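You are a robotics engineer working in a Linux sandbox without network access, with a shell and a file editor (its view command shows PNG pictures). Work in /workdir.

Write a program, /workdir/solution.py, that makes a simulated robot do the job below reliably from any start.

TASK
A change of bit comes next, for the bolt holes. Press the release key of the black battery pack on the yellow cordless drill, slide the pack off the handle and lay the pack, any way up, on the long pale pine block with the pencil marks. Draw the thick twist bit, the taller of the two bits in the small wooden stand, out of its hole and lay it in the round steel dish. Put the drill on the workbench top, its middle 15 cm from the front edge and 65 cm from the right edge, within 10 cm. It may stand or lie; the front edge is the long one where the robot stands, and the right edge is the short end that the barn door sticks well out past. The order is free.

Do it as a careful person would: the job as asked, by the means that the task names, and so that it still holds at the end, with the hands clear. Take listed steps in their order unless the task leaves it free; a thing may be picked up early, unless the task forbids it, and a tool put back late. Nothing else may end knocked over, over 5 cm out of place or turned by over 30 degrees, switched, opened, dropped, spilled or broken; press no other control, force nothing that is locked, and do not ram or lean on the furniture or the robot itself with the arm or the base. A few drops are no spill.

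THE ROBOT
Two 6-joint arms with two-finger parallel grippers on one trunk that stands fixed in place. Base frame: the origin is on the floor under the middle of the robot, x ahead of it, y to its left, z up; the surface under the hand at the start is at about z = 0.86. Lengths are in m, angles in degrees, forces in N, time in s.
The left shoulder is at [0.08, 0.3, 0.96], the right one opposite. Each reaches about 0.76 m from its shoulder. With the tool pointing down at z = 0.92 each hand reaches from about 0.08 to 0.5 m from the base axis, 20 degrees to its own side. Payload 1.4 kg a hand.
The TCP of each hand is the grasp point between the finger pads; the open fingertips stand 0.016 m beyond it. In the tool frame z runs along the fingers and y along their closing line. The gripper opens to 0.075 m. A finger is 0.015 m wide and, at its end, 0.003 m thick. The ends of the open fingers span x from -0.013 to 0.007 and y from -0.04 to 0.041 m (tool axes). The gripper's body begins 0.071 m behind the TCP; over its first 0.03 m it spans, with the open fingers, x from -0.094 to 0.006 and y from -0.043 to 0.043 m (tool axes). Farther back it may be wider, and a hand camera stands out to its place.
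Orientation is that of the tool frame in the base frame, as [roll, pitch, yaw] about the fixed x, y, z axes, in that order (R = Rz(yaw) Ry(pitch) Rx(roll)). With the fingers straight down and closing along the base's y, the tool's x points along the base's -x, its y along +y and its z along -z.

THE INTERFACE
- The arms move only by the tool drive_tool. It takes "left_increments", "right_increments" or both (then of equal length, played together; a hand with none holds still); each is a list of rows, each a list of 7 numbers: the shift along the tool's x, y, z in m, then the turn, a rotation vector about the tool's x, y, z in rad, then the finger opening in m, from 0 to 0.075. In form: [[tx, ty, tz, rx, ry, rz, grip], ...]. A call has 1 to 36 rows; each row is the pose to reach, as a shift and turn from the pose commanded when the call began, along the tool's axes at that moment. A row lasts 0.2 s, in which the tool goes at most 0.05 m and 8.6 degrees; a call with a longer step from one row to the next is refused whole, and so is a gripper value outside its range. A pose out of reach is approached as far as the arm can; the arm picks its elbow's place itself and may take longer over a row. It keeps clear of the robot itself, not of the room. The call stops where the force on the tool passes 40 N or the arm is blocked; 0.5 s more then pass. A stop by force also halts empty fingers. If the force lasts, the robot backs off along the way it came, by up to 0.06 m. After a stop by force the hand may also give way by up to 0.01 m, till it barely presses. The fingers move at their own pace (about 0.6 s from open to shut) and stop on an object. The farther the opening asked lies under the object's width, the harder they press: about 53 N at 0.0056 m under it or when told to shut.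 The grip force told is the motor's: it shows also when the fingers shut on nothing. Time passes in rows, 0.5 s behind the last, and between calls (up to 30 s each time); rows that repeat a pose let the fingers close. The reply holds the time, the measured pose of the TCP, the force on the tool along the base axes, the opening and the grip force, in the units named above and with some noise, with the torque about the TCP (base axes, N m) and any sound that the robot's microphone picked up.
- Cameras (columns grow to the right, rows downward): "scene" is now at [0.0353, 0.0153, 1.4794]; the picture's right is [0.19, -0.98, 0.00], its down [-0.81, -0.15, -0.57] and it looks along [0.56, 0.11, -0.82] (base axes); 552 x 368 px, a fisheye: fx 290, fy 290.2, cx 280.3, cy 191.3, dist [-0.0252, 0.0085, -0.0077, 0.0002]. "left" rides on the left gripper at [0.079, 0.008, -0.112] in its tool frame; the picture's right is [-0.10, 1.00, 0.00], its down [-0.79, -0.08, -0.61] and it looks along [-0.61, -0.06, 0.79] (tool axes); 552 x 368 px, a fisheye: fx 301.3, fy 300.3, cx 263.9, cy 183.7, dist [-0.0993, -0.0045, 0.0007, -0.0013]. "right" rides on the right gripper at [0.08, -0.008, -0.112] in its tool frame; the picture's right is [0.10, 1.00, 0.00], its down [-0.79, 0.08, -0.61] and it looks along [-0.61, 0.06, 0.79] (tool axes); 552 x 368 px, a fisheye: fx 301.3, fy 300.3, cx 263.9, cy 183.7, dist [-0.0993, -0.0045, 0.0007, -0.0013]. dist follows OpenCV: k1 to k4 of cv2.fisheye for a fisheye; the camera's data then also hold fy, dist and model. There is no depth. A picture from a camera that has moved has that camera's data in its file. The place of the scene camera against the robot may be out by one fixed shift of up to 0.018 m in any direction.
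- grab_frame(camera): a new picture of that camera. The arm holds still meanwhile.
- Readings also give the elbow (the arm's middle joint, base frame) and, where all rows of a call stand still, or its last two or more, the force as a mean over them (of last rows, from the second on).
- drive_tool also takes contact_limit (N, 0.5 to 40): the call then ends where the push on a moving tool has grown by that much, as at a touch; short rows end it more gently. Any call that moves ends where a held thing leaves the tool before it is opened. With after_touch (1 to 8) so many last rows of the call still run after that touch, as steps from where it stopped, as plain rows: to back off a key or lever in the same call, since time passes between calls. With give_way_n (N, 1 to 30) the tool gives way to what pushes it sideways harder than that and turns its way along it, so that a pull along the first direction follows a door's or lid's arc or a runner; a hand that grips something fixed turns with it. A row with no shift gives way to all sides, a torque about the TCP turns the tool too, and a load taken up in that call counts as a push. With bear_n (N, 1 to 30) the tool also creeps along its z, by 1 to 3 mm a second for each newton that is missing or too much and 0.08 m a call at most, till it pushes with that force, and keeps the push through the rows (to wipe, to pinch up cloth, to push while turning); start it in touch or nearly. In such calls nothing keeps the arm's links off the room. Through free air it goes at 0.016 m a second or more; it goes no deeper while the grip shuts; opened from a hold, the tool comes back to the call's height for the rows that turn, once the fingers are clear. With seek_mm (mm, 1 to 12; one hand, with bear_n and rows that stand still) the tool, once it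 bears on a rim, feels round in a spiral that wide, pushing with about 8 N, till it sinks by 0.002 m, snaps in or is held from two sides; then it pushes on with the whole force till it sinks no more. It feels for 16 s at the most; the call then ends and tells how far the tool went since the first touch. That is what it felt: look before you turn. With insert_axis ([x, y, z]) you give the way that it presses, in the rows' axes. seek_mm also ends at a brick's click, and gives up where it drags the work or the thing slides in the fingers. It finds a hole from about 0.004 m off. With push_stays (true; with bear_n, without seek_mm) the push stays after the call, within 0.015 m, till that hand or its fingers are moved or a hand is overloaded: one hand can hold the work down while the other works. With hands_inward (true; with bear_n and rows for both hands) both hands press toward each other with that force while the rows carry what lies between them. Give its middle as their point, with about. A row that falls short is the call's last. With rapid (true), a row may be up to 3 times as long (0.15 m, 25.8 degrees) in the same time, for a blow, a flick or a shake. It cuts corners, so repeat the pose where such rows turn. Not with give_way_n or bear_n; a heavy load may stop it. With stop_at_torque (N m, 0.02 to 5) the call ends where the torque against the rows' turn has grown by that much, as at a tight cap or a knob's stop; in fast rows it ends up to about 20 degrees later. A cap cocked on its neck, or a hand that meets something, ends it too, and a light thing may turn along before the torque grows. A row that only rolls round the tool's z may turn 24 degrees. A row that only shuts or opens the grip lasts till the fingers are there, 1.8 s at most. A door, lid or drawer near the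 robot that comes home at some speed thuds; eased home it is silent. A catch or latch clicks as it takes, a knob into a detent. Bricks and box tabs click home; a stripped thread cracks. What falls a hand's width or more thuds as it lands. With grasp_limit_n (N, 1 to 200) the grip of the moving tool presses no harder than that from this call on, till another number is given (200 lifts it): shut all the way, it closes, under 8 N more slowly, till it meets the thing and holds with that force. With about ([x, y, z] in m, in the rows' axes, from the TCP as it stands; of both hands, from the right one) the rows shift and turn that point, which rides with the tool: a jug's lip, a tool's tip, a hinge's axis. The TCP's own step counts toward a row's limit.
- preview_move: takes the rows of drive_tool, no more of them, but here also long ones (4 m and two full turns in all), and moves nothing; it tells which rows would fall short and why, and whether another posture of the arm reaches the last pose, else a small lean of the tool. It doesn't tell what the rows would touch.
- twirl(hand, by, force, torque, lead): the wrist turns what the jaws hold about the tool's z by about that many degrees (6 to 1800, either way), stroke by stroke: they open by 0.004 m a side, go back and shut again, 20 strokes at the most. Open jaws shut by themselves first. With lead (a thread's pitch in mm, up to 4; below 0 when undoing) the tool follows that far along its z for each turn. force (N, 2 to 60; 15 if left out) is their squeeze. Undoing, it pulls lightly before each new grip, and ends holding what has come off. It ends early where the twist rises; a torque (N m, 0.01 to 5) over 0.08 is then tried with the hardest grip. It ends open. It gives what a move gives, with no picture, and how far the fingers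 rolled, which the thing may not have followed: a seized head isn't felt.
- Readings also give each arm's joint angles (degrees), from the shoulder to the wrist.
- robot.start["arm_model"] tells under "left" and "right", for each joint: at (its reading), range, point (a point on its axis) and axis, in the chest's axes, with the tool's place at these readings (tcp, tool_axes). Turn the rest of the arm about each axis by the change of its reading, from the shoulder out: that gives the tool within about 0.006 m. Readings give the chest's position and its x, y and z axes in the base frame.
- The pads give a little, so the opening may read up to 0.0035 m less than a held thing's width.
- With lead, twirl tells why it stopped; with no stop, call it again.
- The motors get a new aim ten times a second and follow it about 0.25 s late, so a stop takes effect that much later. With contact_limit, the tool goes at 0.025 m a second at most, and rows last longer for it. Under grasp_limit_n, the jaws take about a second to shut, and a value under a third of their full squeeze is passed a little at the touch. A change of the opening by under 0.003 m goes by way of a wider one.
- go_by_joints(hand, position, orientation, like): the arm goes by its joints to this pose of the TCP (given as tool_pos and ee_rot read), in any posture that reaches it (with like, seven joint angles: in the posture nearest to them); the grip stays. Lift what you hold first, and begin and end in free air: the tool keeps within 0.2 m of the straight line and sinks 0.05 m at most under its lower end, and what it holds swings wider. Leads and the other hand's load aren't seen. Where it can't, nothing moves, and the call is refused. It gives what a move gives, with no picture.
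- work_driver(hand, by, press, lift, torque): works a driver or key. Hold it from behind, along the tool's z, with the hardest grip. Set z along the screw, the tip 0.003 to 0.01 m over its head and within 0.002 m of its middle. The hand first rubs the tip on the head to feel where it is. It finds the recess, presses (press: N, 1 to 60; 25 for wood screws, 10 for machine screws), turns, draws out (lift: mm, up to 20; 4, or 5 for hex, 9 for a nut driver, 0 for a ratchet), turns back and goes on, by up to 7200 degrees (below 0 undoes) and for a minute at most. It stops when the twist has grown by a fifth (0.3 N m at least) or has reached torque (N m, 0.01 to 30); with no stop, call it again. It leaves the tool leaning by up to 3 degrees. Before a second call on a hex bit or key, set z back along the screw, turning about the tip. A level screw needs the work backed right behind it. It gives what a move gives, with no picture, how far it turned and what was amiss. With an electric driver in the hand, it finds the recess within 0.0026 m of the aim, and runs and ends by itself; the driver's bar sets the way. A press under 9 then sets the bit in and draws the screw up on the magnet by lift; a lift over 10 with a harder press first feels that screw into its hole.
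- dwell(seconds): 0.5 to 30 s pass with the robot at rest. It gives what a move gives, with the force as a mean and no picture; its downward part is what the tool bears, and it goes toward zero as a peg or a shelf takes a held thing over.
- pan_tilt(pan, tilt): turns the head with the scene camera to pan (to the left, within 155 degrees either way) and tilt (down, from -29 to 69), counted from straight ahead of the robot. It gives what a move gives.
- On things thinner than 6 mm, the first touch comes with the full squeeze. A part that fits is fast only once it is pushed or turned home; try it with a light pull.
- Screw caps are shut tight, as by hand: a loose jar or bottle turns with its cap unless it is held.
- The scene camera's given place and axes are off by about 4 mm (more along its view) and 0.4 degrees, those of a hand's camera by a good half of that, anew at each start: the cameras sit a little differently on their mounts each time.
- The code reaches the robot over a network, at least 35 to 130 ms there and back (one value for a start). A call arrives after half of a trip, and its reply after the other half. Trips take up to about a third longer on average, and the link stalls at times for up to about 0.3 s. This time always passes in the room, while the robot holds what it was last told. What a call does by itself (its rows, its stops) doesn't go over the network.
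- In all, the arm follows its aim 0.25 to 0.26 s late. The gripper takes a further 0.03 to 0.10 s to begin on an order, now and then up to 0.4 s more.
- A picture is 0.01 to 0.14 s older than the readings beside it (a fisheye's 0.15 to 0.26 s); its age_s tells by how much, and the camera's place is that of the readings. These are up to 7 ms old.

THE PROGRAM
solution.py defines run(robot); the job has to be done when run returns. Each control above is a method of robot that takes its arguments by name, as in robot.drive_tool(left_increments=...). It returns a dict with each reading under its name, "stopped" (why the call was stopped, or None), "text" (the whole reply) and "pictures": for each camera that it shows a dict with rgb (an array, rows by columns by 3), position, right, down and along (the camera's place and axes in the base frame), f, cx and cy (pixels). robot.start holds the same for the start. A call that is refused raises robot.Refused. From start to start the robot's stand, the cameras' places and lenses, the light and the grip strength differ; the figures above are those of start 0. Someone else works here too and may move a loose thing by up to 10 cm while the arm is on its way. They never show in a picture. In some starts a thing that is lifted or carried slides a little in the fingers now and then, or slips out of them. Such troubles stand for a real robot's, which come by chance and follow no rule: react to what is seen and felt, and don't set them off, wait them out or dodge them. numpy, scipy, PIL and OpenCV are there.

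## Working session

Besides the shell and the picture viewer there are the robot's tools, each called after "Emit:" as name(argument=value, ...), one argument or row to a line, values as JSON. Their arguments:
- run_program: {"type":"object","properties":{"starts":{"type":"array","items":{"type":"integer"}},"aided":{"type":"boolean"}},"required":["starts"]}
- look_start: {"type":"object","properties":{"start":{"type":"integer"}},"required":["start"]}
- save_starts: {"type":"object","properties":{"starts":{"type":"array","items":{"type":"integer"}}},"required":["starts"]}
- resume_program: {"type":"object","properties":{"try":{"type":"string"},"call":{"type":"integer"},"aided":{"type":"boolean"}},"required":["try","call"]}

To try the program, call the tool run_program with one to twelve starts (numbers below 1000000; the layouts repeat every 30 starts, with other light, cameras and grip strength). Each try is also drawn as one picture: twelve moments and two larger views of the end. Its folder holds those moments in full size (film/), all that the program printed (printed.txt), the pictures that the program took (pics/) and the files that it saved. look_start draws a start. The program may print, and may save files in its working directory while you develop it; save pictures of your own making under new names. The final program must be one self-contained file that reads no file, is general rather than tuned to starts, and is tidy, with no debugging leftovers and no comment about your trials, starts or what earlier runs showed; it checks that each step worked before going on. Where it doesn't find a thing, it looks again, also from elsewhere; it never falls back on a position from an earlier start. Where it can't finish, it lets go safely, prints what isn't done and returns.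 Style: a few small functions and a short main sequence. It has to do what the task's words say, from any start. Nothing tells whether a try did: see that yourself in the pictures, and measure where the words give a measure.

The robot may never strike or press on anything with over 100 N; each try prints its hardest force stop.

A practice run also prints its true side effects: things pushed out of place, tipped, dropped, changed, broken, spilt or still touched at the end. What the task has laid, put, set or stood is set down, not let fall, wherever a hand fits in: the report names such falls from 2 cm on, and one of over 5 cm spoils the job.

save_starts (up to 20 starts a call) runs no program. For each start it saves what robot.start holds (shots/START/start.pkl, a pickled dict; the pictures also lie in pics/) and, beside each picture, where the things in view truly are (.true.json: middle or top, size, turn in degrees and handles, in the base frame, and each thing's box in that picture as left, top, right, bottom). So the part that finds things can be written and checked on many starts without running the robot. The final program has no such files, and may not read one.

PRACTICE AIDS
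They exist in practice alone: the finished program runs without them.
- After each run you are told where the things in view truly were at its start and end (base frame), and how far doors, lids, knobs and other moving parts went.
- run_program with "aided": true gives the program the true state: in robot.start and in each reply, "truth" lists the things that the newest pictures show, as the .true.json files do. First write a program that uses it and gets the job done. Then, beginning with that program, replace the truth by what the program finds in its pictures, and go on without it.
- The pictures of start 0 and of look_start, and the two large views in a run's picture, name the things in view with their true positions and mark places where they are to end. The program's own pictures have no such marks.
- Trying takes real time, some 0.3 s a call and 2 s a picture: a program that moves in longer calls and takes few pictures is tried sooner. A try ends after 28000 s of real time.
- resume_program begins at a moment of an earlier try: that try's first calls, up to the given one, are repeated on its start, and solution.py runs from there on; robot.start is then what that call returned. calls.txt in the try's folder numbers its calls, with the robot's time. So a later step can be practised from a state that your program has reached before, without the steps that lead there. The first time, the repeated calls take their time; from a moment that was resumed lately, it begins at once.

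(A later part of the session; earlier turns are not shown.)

```bash
cd /workdir && cat dev/mk.sh && wc -l src/*.py && cat src/a_geom.py src/b_shapes.py
```

```text
#!/bin/bash
cd /workdir; cat src/[a-y]_*.py src/z_dev.py > solution.py; python3 -c "import ast;ast.parse(open('solution.py').read())"
   70 src/a_geom.py
  175 src/b_shapes.py
  225 src/c_vision.py
  191 src/d_arm.py
  162 src/e_shop.py
  209 src/f_task.py
   56 src/z_dev.py
 1088 total
"""Takes the pack off the cordless drill, lays the thick bit in the dish and puts the drill in its place.

Things are found by fitting simple solid models to the edges in the pictures: the scene camera tells
where they are, and the hand's camera tells where the hand truly is against them. The arms are soft,
so loads and pushes are made by aiming beyond the pose that is wanted.
"""
import functools
import itertools

import cv2
import numpy as np
from scipy.spatial import ConvexHull
from scipy.spatial.transform import Rotation

BENCH_Z = 0.86
X, Y, Z = np.eye(3)
norm, inv = np.linalg.norm, np.linalg.inv
rng = np.random.default_rng(0)


class Trouble(Exception):
    """A step did not work out; it may be tried again after a new look."""


# ---------------------------------------------------------------- poses (4 x 4 matrices)

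def unit(v):
    return v / (norm(v, axis=-1, keepdims=True) + 1e-12)


def shift(offset):
    pose = np.eye(4)
    pose[:3, 3] = offset
    return pose


def spin(vector):
    pose = np.eye(4)
    pose[:3, :3] = cv2.Rodrigues(np.asarray(vector, float))[0]
    return pose


def turn(axis, degrees):
    return spin(axis * np.radians(degrees))


def backed(pose, by):
    return pose @ shift(-by * Z)


def place(pose, points):
    return np.asarray(points) @ pose[:3, :3].T + pose[:3, 3]


def nudge(pose, step):
    """The pose shifted by step[:3] and turned about its own origin by step[3:], in base axes."""
    moved = spin(step[3:]) @ pose
    moved[:3, 3] = pose[:3, 3] + step[:3]
    return moved


def step_between(start, end):
    rotation = Rotation.from_matrix(end[:3, :3] @ start[:3, :3].T)
    return np.r_[end[:3, 3] - start[:3, 3], rotation.as_rotvec()]


def distance(start, end):
    return norm(end[:3, 3] - start[:3, 3])


# ---------------------------------------------------------------- shapes of the things

COLOURS = ("yellow", "dark", "steel", "wood", "pale", "shade", "any")


class Solid:
    """A convex piece of one colour; one that lies inside a vessel shows only through the vessel's mouth."""

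    def __init__(self, corners, colour, mouth=None):
        self.corners, self.colour, self.mouth = np.array(corners, float), colour, mouth
        self.middle = self.corners.mean(0)
        hull = ConvexHull(self.corners)
        self.faces = hull.equations
        self.planes = np.unique(self.faces.round(5), axis=0)
        self.edges = np.array([(ends[k - 1], ends[k - 2], face, others[k])
                               for face, (ends, others) in enumerate(zip(hull.simplices, hull.neighbors))
                               for k in range(3) if others[k] > face])

    def rim(self, eye, spacing):
        """Points on the outline as seen from eye, and their outward normals."""
        facing = self.faces @ np.r_[eye, 1] > 0
        edges = self.edges[facing[self.edges[:, 2]] != facing[self.edges[:, 3]]]
        starts = self.corners[edges[:, 0]]
        runs = self.corners[edges[:, 1]] - starts
        lengths = norm(runs, axis=1)
        marks = np.arange(spacing / 2, lengths.sum() - 1e-9, spacing)
        which = np.searchsorted(lengths.cumsum(), marks)
        points = starts[which] + unit(runs[which]) * (lengths.cumsum()[which] - marks)[:, None]
        normals = unit(np.cross(runs[which], points - eye))
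        return points, normals * np.sign(((points - self.middle) * normals).sum(1))[:, None]

    def entry(self, eye, points):
        """Where the sight lines enter, as a share of the way to their points (inf for a miss)."""
        slopes = (points - eye) @ self.planes[:, :3].T + 1e-12
        shares = -(self.planes @ np.r_[eye, 1]) / slopes
        enter = np.where(slopes < 0, shares, -np.inf).max(1)
        leave = np.where(slopes > 0, shares, np.inf).min(1)
        return np.where((enter < leave) & (leave > 0), enter, np.inf)

    def gap(self, points):
        return (points @ self.planes[:, :3].T + self.planes[:, 3]).max(-1)


def box(xs, ys, zs, colour, bevel=0.0):
    corners = np.array(list(itertools.product(xs, ys, zs)))
    inward = bevel * np.sign(corners.mean(0) - corners)
    return Solid(np.unique(np.vstack([corners + inward * (1 - axis) for axis in (X, Y, Z)]), axis=0), colour)


RING = [(np.cos(a), np.sin(a)) for a in np.arange(20) * np.pi / 10]


def turned(profile, colour, y=0.0, mouth=None):
    """A round piece about an upright axis; the profile lists (height, radius)."""
    return Solid([(r * c, y + r * s, z) for z, r in profile for c, s in RING], colour, mouth)


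def oval_bar(stations):
    """A bar along y; each station is (y, z, half width, half height)."""
    return Solid([(a * c, y, z + b * s) for y, z, a, b in stations for c, s in RING], "dark")


# The drill and its pack share one frame: y runs from the head to the pack and z toward the chuck,
# which is also the way that the pack slides off.
HEAD_Y = -0.072
DRILL_MIDDLE = np.array([0, 0, 0.058])
HANDLE = np.array([(-0.038, 0.046, 0.016, 0.023), (-0.01, 0.045, 0.018, 0.024),
                   (0.055, 0.031, 0.019, 0.025), (0.087, 0.03, 0.018, 0.024)])
DRILL = [
    turned([(0.017, 0.03), (0.092, 0.031)], "yellow", HEAD_Y),                 # motor
    turned([(0, 0.023), (0.008, 0.029), (0.017, 0.03)], "dark", HEAD_Y),       # end cap
    turned([(0.092, 0.029), (0.12, 0.026)], "steel", HEAD_Y),                  # gearbox
    turned([(0.12, 0.026), (0.144, 0.025)], "dark", HEAD_Y),                   # collar
    turned([(0.15, 0.021), (0.187, 0.021), (0.204, 0.013)], "dark", HEAD_Y),   # chuck
    turned([(0.204, 0.005), (0.245, 0.005)], "steel", HEAD_Y),                 # bit in the chuck
    turned([(0.244, 0.0175), (0.259, 0.0175)], "steel", HEAD_Y),
    box((-0.014, 0.014), (-0.047, -0.027), (0.068, 0.096), "yellow", 0.003),   # lamp
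    box((-0.007, 0.007), (-0.027, -0.002), (0.06, 0.084), "dark"),             # trigger
    *(oval_bar(HANDLE[k:k + 2]) for k in range(len(HANDLE) - 1)),
    box((-0.035, 0.035), (0.085, 0.106), (0.003, 0.097), "dark", 0.003),       # foot
]
PACK = [
    box((-0.037, 0.037), (0.105, 0.149), (0.009, 0.122), "dark", 0.002),
    box((-0.013, 0.013), (0.097, 0.106), (0.103, 0.12), "dark"),               # release key
]
BLOCK_HEIGHT = 0.038
BLOCK = [box((-0.135, 0.135), (-0.0445, 0.0445), (0, BLOCK_HEIGHT), "pale")]
BIT = [turned([(-0.065, 0.0048), (0.065, 0.0048)], "steel")]
BIT_SEAT = shift([0, 0.048, 0.073])
STAND = [
    box((-0.03, 0.03), (-0.075, 0.075), (0.033, 0.034), "pale"),
    box((-0.03, 0.03), (-0.075, 0.075), (0, 0.033), "wood"),
    turned([(0.034, 0.002), (0.103, 0.002)], "steel"),                         # the thin bit
    turned([(0.034, 0.006), (0.0345, 0.006)], "shade", -0.048),                # the empty hole
]
SEATED_BIT = [turned([(0.034, 0.0048), (0.138, 0.0048)], "steel", BIT_SEAT[1, 3])]
DISH_MOUTH = turned([(0.04, 0.0705), (0.0405, 0.0705)], "steel")
DISH = [
    DISH_MOUTH,
    turned([(0.002, 0.0545), (0.003, 0.0545)], "steel", mouth=DISH_MOUTH),     # floor
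    turned([(0.039, 0.075), (0.04, 0.075)], "any"),                            # rim
    turned([(0, 0.056), (0.039, 0.072)], "shade"),
]
# The bench's origin is the front right corner of its top.
BENCH = [box((0, 0.6), (0, 1.9), (-0.001, 0), "wood"), box((0, 0.6), (0, 1.9), (-0.06, -0.001), "shade")]


FINGER = np.array([(0.009, 0, 0.015), (0.009, 0.003, 0.015), (-0.007, 0, 0.018), (-0.007, 0.003, 0.018),
                   (0.01, 0, -0.07), (0.008, 0.025, -0.07), (0.008, 0.025, -0.056),
                   (-0.08, 0, -0.07), (-0.08, 0.02, -0.07)])


def hand_hulls(opening):
    """The corners of the two fingers and of the gripper's body, in the tool frame."""
    body = np.array(list(itertools.product((-0.097, 0.008), (-0.048, 0.048), (-0.11, -0.062))))
    return [(FINGER + Y * opening / 2) * [1, side, 1] for side in (1, -1)] + [body]


FINGER_BALLS = np.array([(0.003, 0.002, 0.012, 0.004), (-0.008, 0.002, 0.012, 0.004), (0.002, 0.004, -0.003, 0.005),
                         (-0.014, 0.004, -0.003, 0.005), (0.002, 0.005, -0.018, 0.006), (-0.027, 0.005, -0.018, 0.006),
                         (0, 0.009, -0.035, 0.009), (-0.038, 0.009, -0.035, 0.009), (-0.004, 0.013, -0.058, 0.013),
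                         (-0.03, 0.012, -0.058, 0.012), (-0.06, 0.011, -0.06, 0.011), (-0.087, 0.011, -0.066, 0.011)])
BODY_BALLS = np.array([(x, y, -0.072, 0.011) for x in (-0.002, -0.03, -0.06, -0.087) for y in (-0.036, -0.012, 0.012, 0.036)]
                      + [(-0.044, 0, -0.11, 0.035), (-0.044, 0, -0.165, 0.04)]
                      + [(0.083, 0, -0.118, 0.018), (0.05, 0, -0.125, 0.008), (0.02, 0, -0.125, 0.008)])


def hand_balls(opening):
    """Balls (x, y, z, radius) in the tool frame that fill the fingers, the gripper's body and its camera."""
    finger = FINGER_BALLS + [0, opening / 2, 0, 0]
    return np.vstack([finger, finger * [1, -1, 1, 1], BODY_BALLS])


def outline(solids, eye, spacing):
    """The visible borders of a shape: points, outward normals, and the number of each one's solid."""
    found = []
    for number, solid in enumerate(solids):
        points, normals = solid.rim(eye, spacing)
        seen = np.ones(len(points), bool)
        for other in solids:
            if solid.mouth is not None:
                seen = np.isfinite(solid.mouth.entry(eye, points))
            elif other.colour != solid.colour:
                seen &= other.entry(eye, points - 0.0003 * normals) > 1 - 0.001 / norm(solid.middle - eye)
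            elif other is not solid and other.mouth is None:
                seen &= np.isinf(other.entry(eye, points + 0.0015 * normals))
        found.append((points[seen], normals[seen], np.full(seen.sum(), number)))
    return [np.concatenate(column) for column in zip(*found)]


class Thing:
    """A shape with its pose, and the ways in which it can rest on the bench."""

    def __init__(self, name, solids, rests=(np.eye(4),)):
        self.name, self.solids, self.rests, self.pose = name, solids, rests, None

    def corners(self, pose):
        return place(pose, np.vstack([solid.corners for solid in self.solids]))

    def resting(self, rest, spot):
        """The pose in which the thing, turned as rest, stands with its first solid over the spot."""
        return shift(spot - np.r_[place(rest, self.solids[0].middle)[:2], self.corners(rest)[:, 2].min()]) @ rest

    def gap(self, points):
        """About how far these points of the room are from the thing."""
        local = place(inv(self.pose), points)
        return np.min([solid.gap(local) for solid in self.solids], axis=0)

    def borders(self, pose, eye):
        """Outline points and normals in the base frame, some six pixels apart."""
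        local = place(inv(pose), eye)
        points, normals, _ = outline(self.solids, local, 0.02 * norm(local - self.solids[0].middle))
        return place(pose, points), normals @ pose[:3, :3].T
```

```bash
cd /workdir && cat src/c_vision.py
```

```text
# ---------------------------------------------------------------- pictures

class View:
    """One picture with its camera, prepared for matching outlines."""

    DIRECTIONS = 12

    def __init__(self, picture):
        self.picture = picture
        self.camera = shift(picture["position"])
        self.camera[:3, :3] = np.column_stack([picture["right"], picture["down"], picture["along"]])
        self.tones = cv2.GaussianBlur(np.log(picture["rgb"].astype(np.float32) + 20), (0, 0), 0.9)
        across, down = cv2.Sobel(self.tones, -1, 1, 0), cv2.Sobel(self.tones, -1, 0, 1)
        slopes = np.dstack([(across ** 2 - down ** 2).sum(2), 2 * (across * down).sum(2)])
        self.slopes = cv2.GaussianBlur(slopes, (0, 0), 0.6)
        self.grain = np.median(norm(self.slopes, axis=2))
        rows, columns = np.indices(self.tones.shape[:2])
        self.hidden = (np.hypot(columns - picture["cx"], rows - picture["cy"]) > 0.95 * picture["f"]).astype(np.uint8)
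        self.hidden[[0, 1, -2, -1]] = self.hidden[:, [0, 1, -2, -1]] = 1

    def project(self, points, camera=None):
        """The pixels of points, through the fisheye lens."""
        local = place(inv(self.camera if camera is None else camera), points).astype(np.float32)
        aside = np.hypot(local[..., 0], local[..., 1]) + 1e-9
        angle = np.arctan2(aside, local[..., 2])
        lens = self.picture
        radius = angle * np.polyval(np.float32([*lens["dist"][::-1], 1]), np.minimum(angle, 1.4) ** 2)
        scale, centre = np.float32([lens["f"], lens["fy"]]), np.float32([lens["cx"], lens["cy"]])
        return local[..., :2] * (radius / aside)[..., None] * scale + centre

    def index(self, pixels):
        height, width = self.hidden.shape
        return (np.clip(pixels[..., 1] + 0.5, 0, height - 1).astype(int),
                np.clip(pixels[..., 0] + 0.5, 0, width - 1).astype(int))

    def hide(self, corners):
        """Leaves out what a convex body with these corners covers."""
        pixels = self.project((corners[:, None] + corners[None]).reshape(-1, 3) / 2)
        hull = cv2.convexHull(pixels.round().astype(np.int32))
        cv2.fillConvexPoly(self.hidden, hull, 1)
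        cv2.polylines(self.hidden, [hull], True, 1, 9)

    def hide_balls(self, balls):
        """Leaves out what these balls cover, with some room to spare."""
        ranges = norm(balls[:, :3] - self.camera[:3, 3], axis=1)
        radii = self.picture["f"] * np.arcsin(np.minimum((1.2 * balls[:, 3] + 0.006) / ranges, 1))
        for pixel, radius in zip(self.project(balls[:, :3]), radii):
            cv2.circle(self.hidden, (int(pixel[0]), int(pixel[1])), int(radius), 1, -1)

    def facing(self, points, normals, camera=None):
        """The angles in the picture of an outline's normals."""
        way = self.project(points + 0.002 * normals, camera) - self.project(points, camera)
        return np.arctan2(way[..., 1], way[..., 0])

    def contrast(self, slopes, angle):
        """How strong an edge is, in units of the grain, counting only one that faces this angle."""
        size = norm(slopes, axis=-1) + 1e-9
        agreement = (slopes[..., 0] * np.cos(2 * angle) + slopes[..., 1] * np.sin(2 * angle)) / size
        return np.sqrt(size / self.grain), np.maximum(agreement, 0) ** 3

    def edge_maps(self, reach):
        """For each direction, how near (0 to 1) each pixel is to an edge, out to reach pixels."""
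        disc = cv2.getStructuringElement(cv2.MORPH_ELLIPSE, (reach + 1, reach + 1))
        maps = []
        for k in range(self.DIRECTIONS):
            size, agreement = self.contrast(self.slopes, k * np.pi / self.DIRECTIONS)
            near = cv2.GaussianBlur(cv2.dilate(np.float32(agreement * size / (size + 5)), disc), (0, 0), 0.5 * reach)
            maps.append(np.where(self.hidden, near.mean(), near))
        return np.array(maps)

    def match(self, maps, pixels, angles):
        """The mean nearness to edges for each of many placings of one outline."""
        direction = np.round(angles * self.DIRECTIONS / np.pi).astype(int) % self.DIRECTIONS
        return maps[(direction, *self.index(pixels))].mean(-1)

    def nearest_edges(self, camera, points, normals, reach):
        """For outline points: how many pixels outward the likeliest edge lies, and how sure (0 to 1) it is."""
        steps = np.linspace(-3 * reach, 3 * reach, int(max(6 * reach, 20)) + 1)
        pixel = norm(points - camera[:3, 3], axis=1, keepdims=True) / self.picture["f"]
        lines = self.project(points[:, None] + (normals * pixel)[:, None] * steps[:, None], camera)
        slopes = cv2.remap(self.slopes, lines, None, cv2.INTER_CUBIC)
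        size, agreement = self.contrast(slopes, self.facing(points, normals, camera)[:, None])
        peak = (size >= np.roll(size, 1, 1)) & (size > np.roll(size, -1, 1)) & (self.hidden[self.index(lines)] == 0)
        weight = peak * agreement * size ** 2 / (size ** 2 + 9) * np.exp(-0.5 * (steps / reach) ** 2)
        return steps[weight.argmax(1)], weight.max(1)

    def in_sight(self, thing, pose, camera):
        points, normals = thing.borders(pose, camera[:3, 3])
        seen = self.hidden[self.index(self.project(points, camera))] == 0
        return points[seen], normals[seen]

    def support(self, thing, pose, camera):
        """The share of the thing's outline that the picture confirms; 0 if too little of it is in sight."""
        points, normals = self.in_sight(thing, pose, camera)
        return self.nearest_edges(camera, points, normals, 2)[1].mean() if len(points) >= 8 else 0.0

    def colours(self):
        """How well (0 to 1) each pixel suits each of COLOURS, judged against the bench's own colour."""
        index = self.index(self.project(grid((0.25, 0.9), (-0.6, 0.6), BENCH_Z)))
        tones = self.tones[index][self.hidden[index] == 0]
        warmth = tones[:, 0] - tones[:, 2]
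        relative = self.tones - np.median(tones[warmth >= np.median(warmth)], axis=0)
        bright, warm = relative.mean(2), relative[..., 0] - relative[..., 2]
        nearby = cv2.medianBlur(np.uint8(np.clip(100 + 100 * bright, 0, 255)), 51) / 100 - 1
        grey = ramp(warm, -0.15, -0.35)
        suits = {"yellow": ramp(warm, 0.05, 0.3), "dark": grey * ramp(bright, -0.1, -0.4), "steel": grey, "wood": 1 - grey,
                 "pale": (1 - grey) * ramp(bright - nearby, 0, 0.25), "shade": ramp(bright, 0.1, -0.2), "any": 0.8}
        return np.array([np.where(self.hidden, 0.3, suits[colour]) for colour in COLOURS])

    def tint(self, thing, pose):
        _, _, inner, colours = sketch(self, thing, pose)
        return self.colours[(colours, *self.index(self.project(inner)))].mean()

    def likeness(self, thing, pose):
        return self.support(thing, pose, self.camera) + 0.5 * self.tint(thing, pose)


def ramp(values, none, full):
    return np.clip((values - none) / (full - none), 0, 1)


def pixel_rates(view, camera, points, normals, pivot):
    """How many pixels outward outline points go for each part of a nudge about the pivot."""
    scale = view.picture["f"] / norm(points - camera[:3, 3], axis=1, keepdims=True)
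    return np.hstack([normals, np.cross(points - pivot[:3, 3], normals)]) * scale


def align(view, mount, play, guesses, start=None, reaches=(6, 5, 4, 3, 3, 2, 2, 1.5, 1.5, 1.5)):
    """Fits the camera and things to the picture's edges.

    The camera rides on the pose mount, which may be off by play (the spreads of a nudge); guesses lists
    (thing, pose, play). Gives the mount's nudge, the camera and the things' poses.
    """
    spreads = np.concatenate([play] + [guess[2] for guess in guesses])
    steps = np.zeros((len(guesses) + 1, 6))
    steps[0] = 0 if start is None else start
    for reach in (*reaches, None):
        true_mount = nudge(mount, steps[0])
        camera = true_mount @ inv(mount) @ view.camera
        poses = [nudge(guess[1], step) for guess, step in zip(guesses, steps[1:])]
        if reach is None:
            return steps[0], camera, poses
        matrix, pull = np.eye(len(spreads)), -steps.ravel() / np.maximum(spreads, 1e-9)
        for k, (guess, pose) in enumerate(zip(guesses, poses), 1):
            points, normals = view.in_sight(guess[0], pose, camera)
            if len(points):
                offsets, weights = view.nearest_edges(camera, points, normals, reach)
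                rates = np.zeros((len(points), len(spreads)))
                rates[:, :6] = -pixel_rates(view, camera, points, normals, true_mount)
                rates[:, 6 * k:6 * k + 6] = pixel_rates(view, camera, points, normals, pose)
                weighted = (rates * spreads).T * weights / reach ** 2
                matrix += weighted @ (rates * spreads)
                pull += weighted @ offsets
        steps += (np.linalg.solve(matrix, pull) * spreads).reshape(-1, 6)


def rough_nudge(view, mount, play, things):
    """Searches widely for the nudge of the camera's mount that lays the things' outlines on edges."""
    borders = [thing.borders(thing.pose, view.camera[:3, 3]) for thing in things]
    points, normals = (np.vstack(column) for column in zip(*borders))
    angles, pivot = view.facing(points, normals), mount[:3, 3]
    tries = rng.normal(size=(3000, 6))
    for reach in (10, 4):
        maps = view.edge_maps(reach)
        for _ in range(6):
            steps = tries * play
            seen = (points - pivot - steps[:, None, :3]) @ Rotation.from_rotvec(steps[:, 3:]).as_matrix() + pivot
            scores = view.match(maps, view.project(seen), angles) - 0.001 * (tries ** 2).sum(1)
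            best = tries[np.argsort(-scores)[:70]]
            a, b, c = best[rng.integers(len(best), size=(3, 400))]
            tries = np.vstack([best, a + rng.uniform(0.1, 0.7, (400, 1)) * (b - c)])
    return best[0] * play


def sketch(view, thing, pose):
    """A coarse outline in the base frame: points, normals, a point inside each, and the colour that is due there."""
    eye = place(inv(pose), view.camera[:3, 3])
    points, normals, numbers = outline(thing.solids, eye, 0.06 * np.ptp(thing.corners(np.eye(4)), axis=0).max())
    inner = 0.7 * points + 0.3 * np.array([solid.middle for solid in thing.solids])[numbers]
    colours = np.array([COLOURS.index(solid.colour) for solid in thing.solids])[numbers]
    return place(pose, points), normals @ pose[:3, :3].T, place(pose, inner), colours


def best_placing(view, maps, thing, rest, spots):
    """The score and pose of the thing, turned as rest, on the spot where it fits best."""
    pose = thing.resting(rest, spots.mean(0))
    points, normals, inner, colours = sketch(view, thing, pose)
    moves = (spots - spots.mean(0))[:, None]
    scores = view.match(maps, view.project(points + moves), view.facing(points, normals))
    scores += 0.5 * view.colours[(colours, *view.index(view.project(inner + moves)))].mean(1)
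    return scores.max(), shift(moves[scores.argmax(), 0]) @ pose


def search(view, thing, rest, spots, yaws):
    """The thing's likeliest poses on the spots, resting as rest."""
    maps, first = view.edge_maps(2), thing.solids[0]
    likely = cv2.blur(view.colours[COLOURS.index(first.colour)], (3, 3)) > 0.35
    spots = spots[likely[view.index(view.project(spots + place(thing.resting(rest, 0 * Z), first.middle)))]]
    patches = np.floor(spots / [0.25, 0.25, 0.01]) @ [1e4, 1e2, 1]
    found = [best_placing(view, maps, thing, turn(Z, yaw) @ rest, spots[patches == patch])
             for patch in np.unique(patches) for yaw in yaws]
    return [align(view, view.camera, FIXED, [(thing, pose, 5 * ON_BENCH)], reaches=(3, 2, 2, 1.5, 1.5))[2][0]
            for _, pose in sorted(found, key=lambda entry: -entry[0])[:6]]


def find(view, thing, spots, yaws=range(0, 360, 12)):
    """Sets the thing's pose from the scene picture, favouring its usual way of resting; tells whether it was found."""
    score, thing.pose = 0.5, None
    for rest in thing.rests:
        for pose in search(view, thing, rest, spots, yaws):
            if (likeness := view.likeness(thing, pose) - 0.15 * (rest is not thing.rests[0])) > score:
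                score, thing.pose = likeness, pose
    note("find", thing, view, view.camera, score, 0 if thing.pose is None else view.tint(thing, thing.pose))  # dev
    return thing.pose is not None


def grid(xs, ys, z, spacing=0.01):
    return np.array(list(itertools.product(np.arange(*xs, spacing), np.arange(*ys, spacing), [z])))


FIXED = np.zeros(6)
ON_BENCH = np.array([0.004, 0.004, 0, 0, 0, 0.03])
```

```bash
cd /workdir && cat src/d_arm.py
```

```text
# ---------------------------------------------------------------- one arm

DOWN = turn(Y, 180)                                  # the fingers straight down, the camera toward the robot
WIDE = 0.075
NO_FORCE = np.zeros(3)
STIFFNESS = np.array([80, 80, 80, 30, 10, 10])       # of the joints, N m per radian
MOST_TRIM = np.array([0.02, 0.025, 0.025, 0.05, 0.04, 0.04])


def lean_of(vector, heading):
    return np.arctan2(vector @ heading, vector[2])


class Linkage:
    """The geometry of one arm."""

    def __init__(self, model, chest):
        points = np.array(model["point"]) + chest
        tool = shift(np.array(model["tcp"]) + chest)
        tool[:3, :3] = np.array(model["tool_axes"]).T
        wrist = points[6] + tool[:3, 2] * ((points[5] - points[6]) @ tool[:3, 2])
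        self.foot = np.r_[points[0, :2], points[1, 2]]
        self.lengths = norm(np.diff([self.foot, points[1], points[3], points[4], wrist], axis=0), axis=1)
        self.wrist = place(inv(tool), wrist)
        self.limits = np.radians(model["range"])[[0, 1, 3, 4, 5, 6]]
        self.limits[1:4] += (self.joints(tool)[1:4] - np.radians(model["at"])[[1, 3, 4]])[:, None]
        self.limits[4] -= np.pi / 2
        self.limits[2, 0] = np.radians(8)

    def joints(self, pose):
        offset, upper, fore, last = self.lengths
        wrist, along = place(pose, self.wrist), pose[:3, 2]
        heading = unit((wrist - self.foot) * [1, 1, 0])
        side = np.array([-heading[1], heading[0], 0])
        link = unit(along - side * (along @ side))
        span = wrist - last * link - self.foot - offset * heading
        stretch = (span @ span - upper ** 2 - fore ** 2) / (2 * upper * fore)
        elbow = np.arccos(np.clip(stretch, -1, 1)) - max(0, stretch - 1)
        shoulder = lean_of(span, heading) - np.arctan2(fore * np.sin(elbow), upper + fore * np.cos(elbow))
        pitch = (lean_of(link, heading) - shoulder - elbow + np.pi) % (2 * np.pi) - np.pi
        across = np.cross(link, side)
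        return np.array([np.arctan2(heading[1], heading[0]), shoulder, elbow, pitch,
                         np.arcsin(np.clip(along @ side, -1, 1)), np.arctan2(across @ pose[:3, 1], -across @ pose[:3, 0])])

    def frames(self, joints):
        """The tool's pose, and a point and the axis of each joint."""
        frame, points, axes = shift(self.foot), [], []
        reaches = self.lengths[:, None] * [X, Z, Z, Z]
        for angle, axis, reach in zip(joints, (Z, Y, Y, Y, -X, Z), (*reaches, 0 * Z, -self.wrist)):
            points.append(frame[:3, 3])
            axes.append(frame[:3, :3] @ axis)
            frame = frame @ spin(axis * angle) @ shift(reach)
        return frame, np.array(points), np.array(axes)

    def levers(self, joints):
        """Each joint's torque for a unit force at the tool, along x, y and z."""
        pose, points, axes = self.frames(joints)
        return np.cross(axes, pose[:3, 3] - points)

    def margin(self, joints):
        """Degrees to the nearest end of a joint's range, or mm to the arm's full stretch if that is less."""
        stretch = 1000 * self.lengths[1:3].sum() * (1 - np.cos(joints[2] / 2))
        return min(stretch, np.degrees(np.minimum(joints - self.limits[:, 0], self.limits[:, 1] - joints).min()))


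class Arm:
    """Moves one hand to true poses, pushing or bearing with a given force."""

    def __init__(self, robot, side):
        self.robot, self.side, self.reply = robot, side, robot.start
        self.linkage = Linkage(robot.start["arm_model"][side], np.array(robot.start["chest position"]))
        self.command = self.goal = self.read_pose()
        self.error = np.zeros(6)          # the nudge from the pose as read to the true one
        self.trim = np.zeros(6)           # joint angles added to the aim, against friction and sag
        self.force = np.zeros(3)
        self.grip = WIDE
        self.held, self.hold = None, None    # the thing in the hand, and its pose in the tool frame

    def read_pose(self):
        pose = shift(self.reply[self.side + "_tool_pos"])
        pose[:3, :3] = Rotation.from_euler("xyz", self.reply[self.side + "_ee_rot"], degrees=True).as_matrix()
        return pose

    @property
    def pose(self):
        return nudge(self.read_pose(), self.error)

    @property
    def opening(self):
        return self.reply[self.side + "_opening"]

    def joints(self, pose):
        return self.linkage.joints(nudge(pose, -self.error))

    def aim(self, pose, force):
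        """The joint angles to ask for, so that the hand comes to the pose while it exerts the force."""
        joints = self.joints(pose)
        return joints + self.linkage.levers(joints) @ force / STIFFNESS if any(force) else joints

    def margin(self, pose, force=np.zeros(3)):
        return min(self.linkage.margin(self.joints(pose)), self.linkage.margin(self.aim(pose, force)))

    def give(self, direction):
        """How far the hand yields along the direction, in m per N."""
        return ((self.linkage.levers(self.joints(self.goal)) @ direction) ** 2 / STIFFNESS).sum()

    def balls(self, pose, opening):
        """Balls that fill the hand and the arm."""
        hand = hand_balls(opening)
        _, points, axes = self.linkage.frames(self.joints(pose))
        links = np.vstack([np.linspace(points[1], points[2], 5, endpoint=False), np.linspace(points[2], points[3], 6)])
        motor = np.r_[points[4] + 0.055 * axes[4], 0.038]
        return np.vstack([np.c_[place(pose, hand[:, :3]), hand[:, 3]], motor, np.c_[links, [0.045] * len(links)]])

    def by_joints(self, poses):
        """The way through the poses on which each joint turns evenly."""
        stops = [self.joints(pose) for pose in poses]
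        legs = [np.linspace(a, b, int(np.ceil(np.abs((b - a) * [1, 1, 1, 0.5, 0.5, 0.5]).max() / 0.06)), endpoint=False)
                for a, b in zip(stops, stops[1:])]
        return [nudge(self.linkage.frames(joints)[0], self.error) for joints in np.vstack(legs)] + [poses[-1]]

    def drive(self, commands, pace):
        """Sends the commanded poses, with steps of pace m or less between them."""
        path = [self.command]
        for command in commands:
            start, step = path[-1], step_between(path[-1], command)
            count = int(max(norm(step[:3]) / pace, norm(step[3:]) / min(0.14, 4 * pace))) + 1
            path += [nudge(start, step * k / count) for k in range(1, count + 1)]
        path.append(path[-1])
        for first in range(1, len(path), 36):
            part, back = path[first:first + 36], inv(self.command)
            rows = [[*map(float, step_between(np.eye(4), back @ pose)), float(self.grip)] for pose in part]
            self.reply = self.robot.drive_tool(**{self.side + "_increments": rows})
            self.command = part[-1]
            if self.reply["stopped"] or "out of reach" in self.reply["text"]:
                why = self.reply["stopped"] or "a pose was out of reach"
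                self.rest()
                self.command, self.goal = self.read_pose(), self.pose
                self.trim, self.force = np.zeros(6), np.zeros(3)
                raise Trouble(f"the {self.side} hand stopped: {why}")

    def follow(self, poses, force=None, pace=0.04):
        """Goes through the poses, while the force changes evenly to the new one."""
        forces = np.linspace(self.force, self.force if force is None else force, len(poses) + 1)[1:]
        low, high = self.linkage.limits.T
        aims = [np.clip(self.aim(pose, push) + self.trim, low + 0.02, high - 0.02) for pose, push in zip(poses, forces)]
        self.goal, self.force = poses[-1], forces[-1]
        self.drive([self.linkage.frames(joints)[0] for joints in aims], pace)

    def line(self, pose, force=None, pace=0.015):
        self.follow(straight(self.goal, pose, 0.9 * pace), force, pace)

    def settle(self, tolerance=0.002):
        """Takes out what friction and sag have left between the hand and its goal."""
        for _ in range(3):
            miss = step_between(self.pose, self.goal)
            if norm(miss[:3]) < tolerance and norm(miss[3:]) < 15 * tolerance:
                return
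            self.trim = np.clip(self.trim + 0.8 * (self.joints(self.goal) - self.joints(self.pose)), -MOST_TRIM, MOST_TRIM)
            self.line(self.goal)

    def strain(self, direction, lead):
        """Aims lead m farther along the direction; what the hand cannot follow becomes force."""
        self.line(self.goal, self.force + direction * lead / self.give(direction), pace=0.006)
        gone = (self.pose - self.goal)[:3, 3] @ direction
        self.force = self.force - direction * gone / self.give(direction)
        self.goal = shift(direction * gone) @ self.goal

    def relax(self):
        """Takes the tension out of the arm, so that it does not spring when the fingers open."""
        self.trim = np.zeros(6)
        for _ in range(3):
            before = self.pose
            self.follow([before], np.zeros(3), pace=0.012)
            if distance(before, self.pose) < 0.002:
                return

        self.grip = opening
        self.drive([self.command], 0.01)

    def rest(self):
        self.reply = self.robot.dwell(seconds=0.5)


def straight(start, end, spacing):
    step = step_between(start, end)
    count = int(max(norm(step[:3]), 0.25 * norm(step[3:])) / spacing) + 1
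    return [nudge(start, step * k / count) for k in range(1, count + 1)]
```

```bash
cd /workdir && cat src/e_shop.py
```

```text
# ---------------------------------------------------------------- the workplace

CLUTTER_HEIGHT = 0.02
HAND_PLAY = np.array([0.01, 0.01, 0.01, 0.045, 0.045, 0.045])


class Shop:
    """Both arms and what is known about the things on the bench."""

    def __init__(self, robot):
        self.robot = robot
        self.left, self.right = self.arms = Arm(robot, "left"), Arm(robot, "right")
        self.bench = Thing("bench", BENCH)
        self.drill = Thing("drill", DRILL + PACK, [turn(X, -1), turn(Y, 90), turn(Y, -90), turn(X, -90)])
        self.pack = Thing("pack", PACK, [turn(X, a) for a in (0, 90, 180, 270)] + [turn(Y, 90), turn(Y, -90)])
        self.block = Thing("pine block", BLOCK)
        self.stand = Thing("bit stand", STAND + SEATED_BIT)
        self.bit = Thing("bit", BIT, [turn(X, 90)])
        self.dish = Thing("dish", DISH)
        self.things = (self.drill, self.pack, self.block, self.stand, self.bit, self.dish)
        self.pack_on = self.bit_seated = True

    def standing(self):
        """The things whose place is known and that neither a hand nor another thing holds."""
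        away = [arm.held for arm in self.arms] + [self.pack] * self.pack_on + [self.bit] * self.bit_seated
        return [thing for thing in self.things if thing.pose is not None and thing not in away]

    def crowd(self, arm):
        """Balls that fill the other arm."""
        other = self.right if arm is self.left else self.left
        return other.balls(other.pose, other.opening)

    def gaps(self, balls, crowd=None):
        """How far each ball is from the bench, the things, and the balls of the crowd."""
        centres = balls[..., :3]
        gaps = [thing.gap(centres) for thing in self.standing()] + [centres[..., 2] - BENCH_Z]
        if crowd is not None:
            gaps.append((norm(centres[..., None, :] - crowd[:, :3], axis=-1) - crowd[:, 3]).min(-1) - 0.01)
        return np.min(gaps, axis=0) - balls[..., 3]

    def travel(self, arm, pose, pace=0.04):
        """Takes the hand to the pose by the joints, over or round whatever is in the way."""
        crowd = self.crowd(arm)
        load = np.zeros((0, 3)) if arm.held is None else arm.held.corners(arm.hold)

        def gates(end):
            poses = [shift(up * Z) @ backed(end, back) for up in (0, 0.07, 0.16) for back in (0, 0.08)]
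            return [end] + [gate for gate in poses[1:] if arm.margin(gate, arm.force) > 3]

        def cost(route):
            balls = np.array([np.vstack([arm.balls(p, arm.opening), np.c_[place(p, load), 0 * load[:, 0]]]) for p in route])
            gaps = np.minimum(self.gaps(balls, crowd), balls[..., 2] - balls[..., 3] - BENCH_Z - CLUTTER_HEIGHT)
            wanted = [np.minimum(0.06, gaps[k] + 0.2 * norm((balls - balls[k])[..., :3], axis=2)) for k in (0, -1)]
            return len(route) + 1000 * np.maximum(np.minimum(*wanted) - gaps, 0).max()

        routes = [arm.by_joints([arm.goal, first, last, pose]) for first in gates(arm.goal) for last in gates(pose)]
        best = (np.inf, None)
        for route in sorted(routes, key=len):
            if len(route) < best[0]:
                best = min(best, (cost(route), route), key=lambda item: item[0])
        arm.follow(best[1], pace=pace)

    def park(self, arm):
        """Takes the hand out of the scene camera's way."""
        side = np.sign(arm.linkage.foot[1])
        pose = shift([0.2, 0.5 * side, BENCH_Z + 0.2]) @ turn(Z, 50 * side) @ turn(Y, -30) @ DOWN
        if distance(arm.goal, pose) > 0.03:
            arm.trim = np.zeros(6)
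            self.travel(arm, pose)

    def scene_view(self):
        self.robot.dwell(seconds=0.5)
        view = View(self.robot.grab_frame(camera="scene")["pictures"]["scene"])
        for arm in self.arms:
            view.hide_balls(arm.balls(arm.pose, arm.opening))
            if arm.held is not None:
                view.hide(arm.held.corners(arm.pose @ arm.hold))
        return view

    def free_spots(self, spacing=0.01):
        spots = place(self.bench.pose, grid((0.02, 0.48), (0.02, 1.2), 0, spacing))
        for thing in self.standing():
            spots = spots[thing.gap(spots + 0.02 * Z) > 0.005]
        return spots

    def survey(self):
        """Finds everything anew with the scene camera, turning the head for another look if something is missing."""
        for arm in self.arms:
            self.park(arm)
        for pan, tilt in ((0, 48), (14, 56), (-14, 42)):
            self.robot.pan_tilt(pan=pan, tilt=tilt)
            view = self.scene_view()
            for thing in self.things:
                thing.pose = None
            middles = grid((0.45, 0.85), (0, 0.7), BENCH_Z - 0.06, 0.015)
            if find(view, self.bench, middles, range(-20, 21, 2)):
                self.find_drill_and_pack(view)
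                self.find_stand_and_bit(view)
            if all(thing.pose is not None for thing in self.things):
                return

    def find_drill_and_pack(self, view):
        drill, pack, block = self.drill, self.pack, self.block
        find(view, block, self.free_spots(), range(0, 180, 10))
        if find(view, drill, self.free_spots()):
            self.pack_on = bool(view.tint(pack, drill.pose) > 0.55)
            note("pack on", drill, view, view.camera, view.tint(pack, drill.pose), view.support(pack, drill.pose, view.camera))  # dev
            drill.solids = DRILL + PACK if self.pack_on else DRILL
            if self.pack_on:
                pack.pose = drill.pose
            elif block.pose is not None:
                find(view, pack, place(block.pose, grid((-0.13, 0.13), (-0.04, 0.045), BLOCK_HEIGHT)), range(0, 180, 12))

    def find_stand_and_bit(self, view):
        stand, bit, dish = self.stand, self.bit, self.dish
        find(view, dish, self.free_spots(), [0])
        if find(view, stand, self.free_spots()):
            self.bit_seated = bool(view.support(Thing("bit", SEATED_BIT), stand.pose, view.camera) > 0.33)
            note("seated", stand, view, view.camera, view.support(Thing("bit", SEATED_BIT), stand.pose, view.camera))  # dev
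            stand.solids = STAND + SEATED_BIT if self.bit_seated else STAND
            if self.bit_seated:
                bit.pose = stand.pose @ BIT_SEAT
            elif dish.pose is not None:
                find(view, bit, place(dish.pose, grid((-0.015, 0.016), (-0.015, 0.016), 0.026, 0.005)), range(0, 180, 5))

    def hand_view(self, arm):
        arm.rest()
        view = View(self.robot.grab_frame(camera=arm.side)["pictures"][arm.side])
        view.camera = arm.pose @ inv(arm.read_pose()) @ view.camera
        for corners in hand_hulls(arm.opening):
            view.hide(place(arm.pose, corners))
        view.hide_balls(self.crowd(arm))
        return view

    def sight(self, arm, thing, play=HAND_PLAY):
        """Learns from the hand's camera where the hand is against the thing."""
        view = self.hand_view(arm)
        if arm.held is not None:
            view.hide(arm.held.corners(arm.pose @ arm.hold))
        things = [thing] + [other for other in self.standing() if other is not thing]
        start = rough_nudge(view, arm.pose, play, things)
        step, camera, poses = align(view, arm.pose, play, [(each, each.pose, ON_BENCH) for each in things], start)
        support = view.support(thing, poses[0], camera)
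        thing.pose = poses[0]
        note("sight", thing, view, camera, support, step)
        if support < 0.25:
            raise Trouble(f"the {thing.name} is not where it was")
        error = step_between(arm.read_pose(), nudge(arm.pose, step))
        arm.goal, arm.error = nudge(nudge(arm.goal, -arm.error), error), error

    def merit(self, arm, poses, opening, force=np.zeros(3), crowd=None):
        """How good a run of poses is for the arm, in mm of room; -inf if it is out of reach."""
        margin = np.inf
        for pose in poses:
            margin = min(margin, arm.margin(pose, force))
            if margin < 3:
                return -np.inf
        balls = np.array([arm.balls(pose, opening) for pose in poses])
        wanted = np.where(balls[0, :, 3] < 0.01, 0.005, 0.025)
        return 0.5 * min(margin, 25) - 1000 * norm(np.maximum(wanted - self.gaps(balls, crowd).min(0), 0), 3)
```

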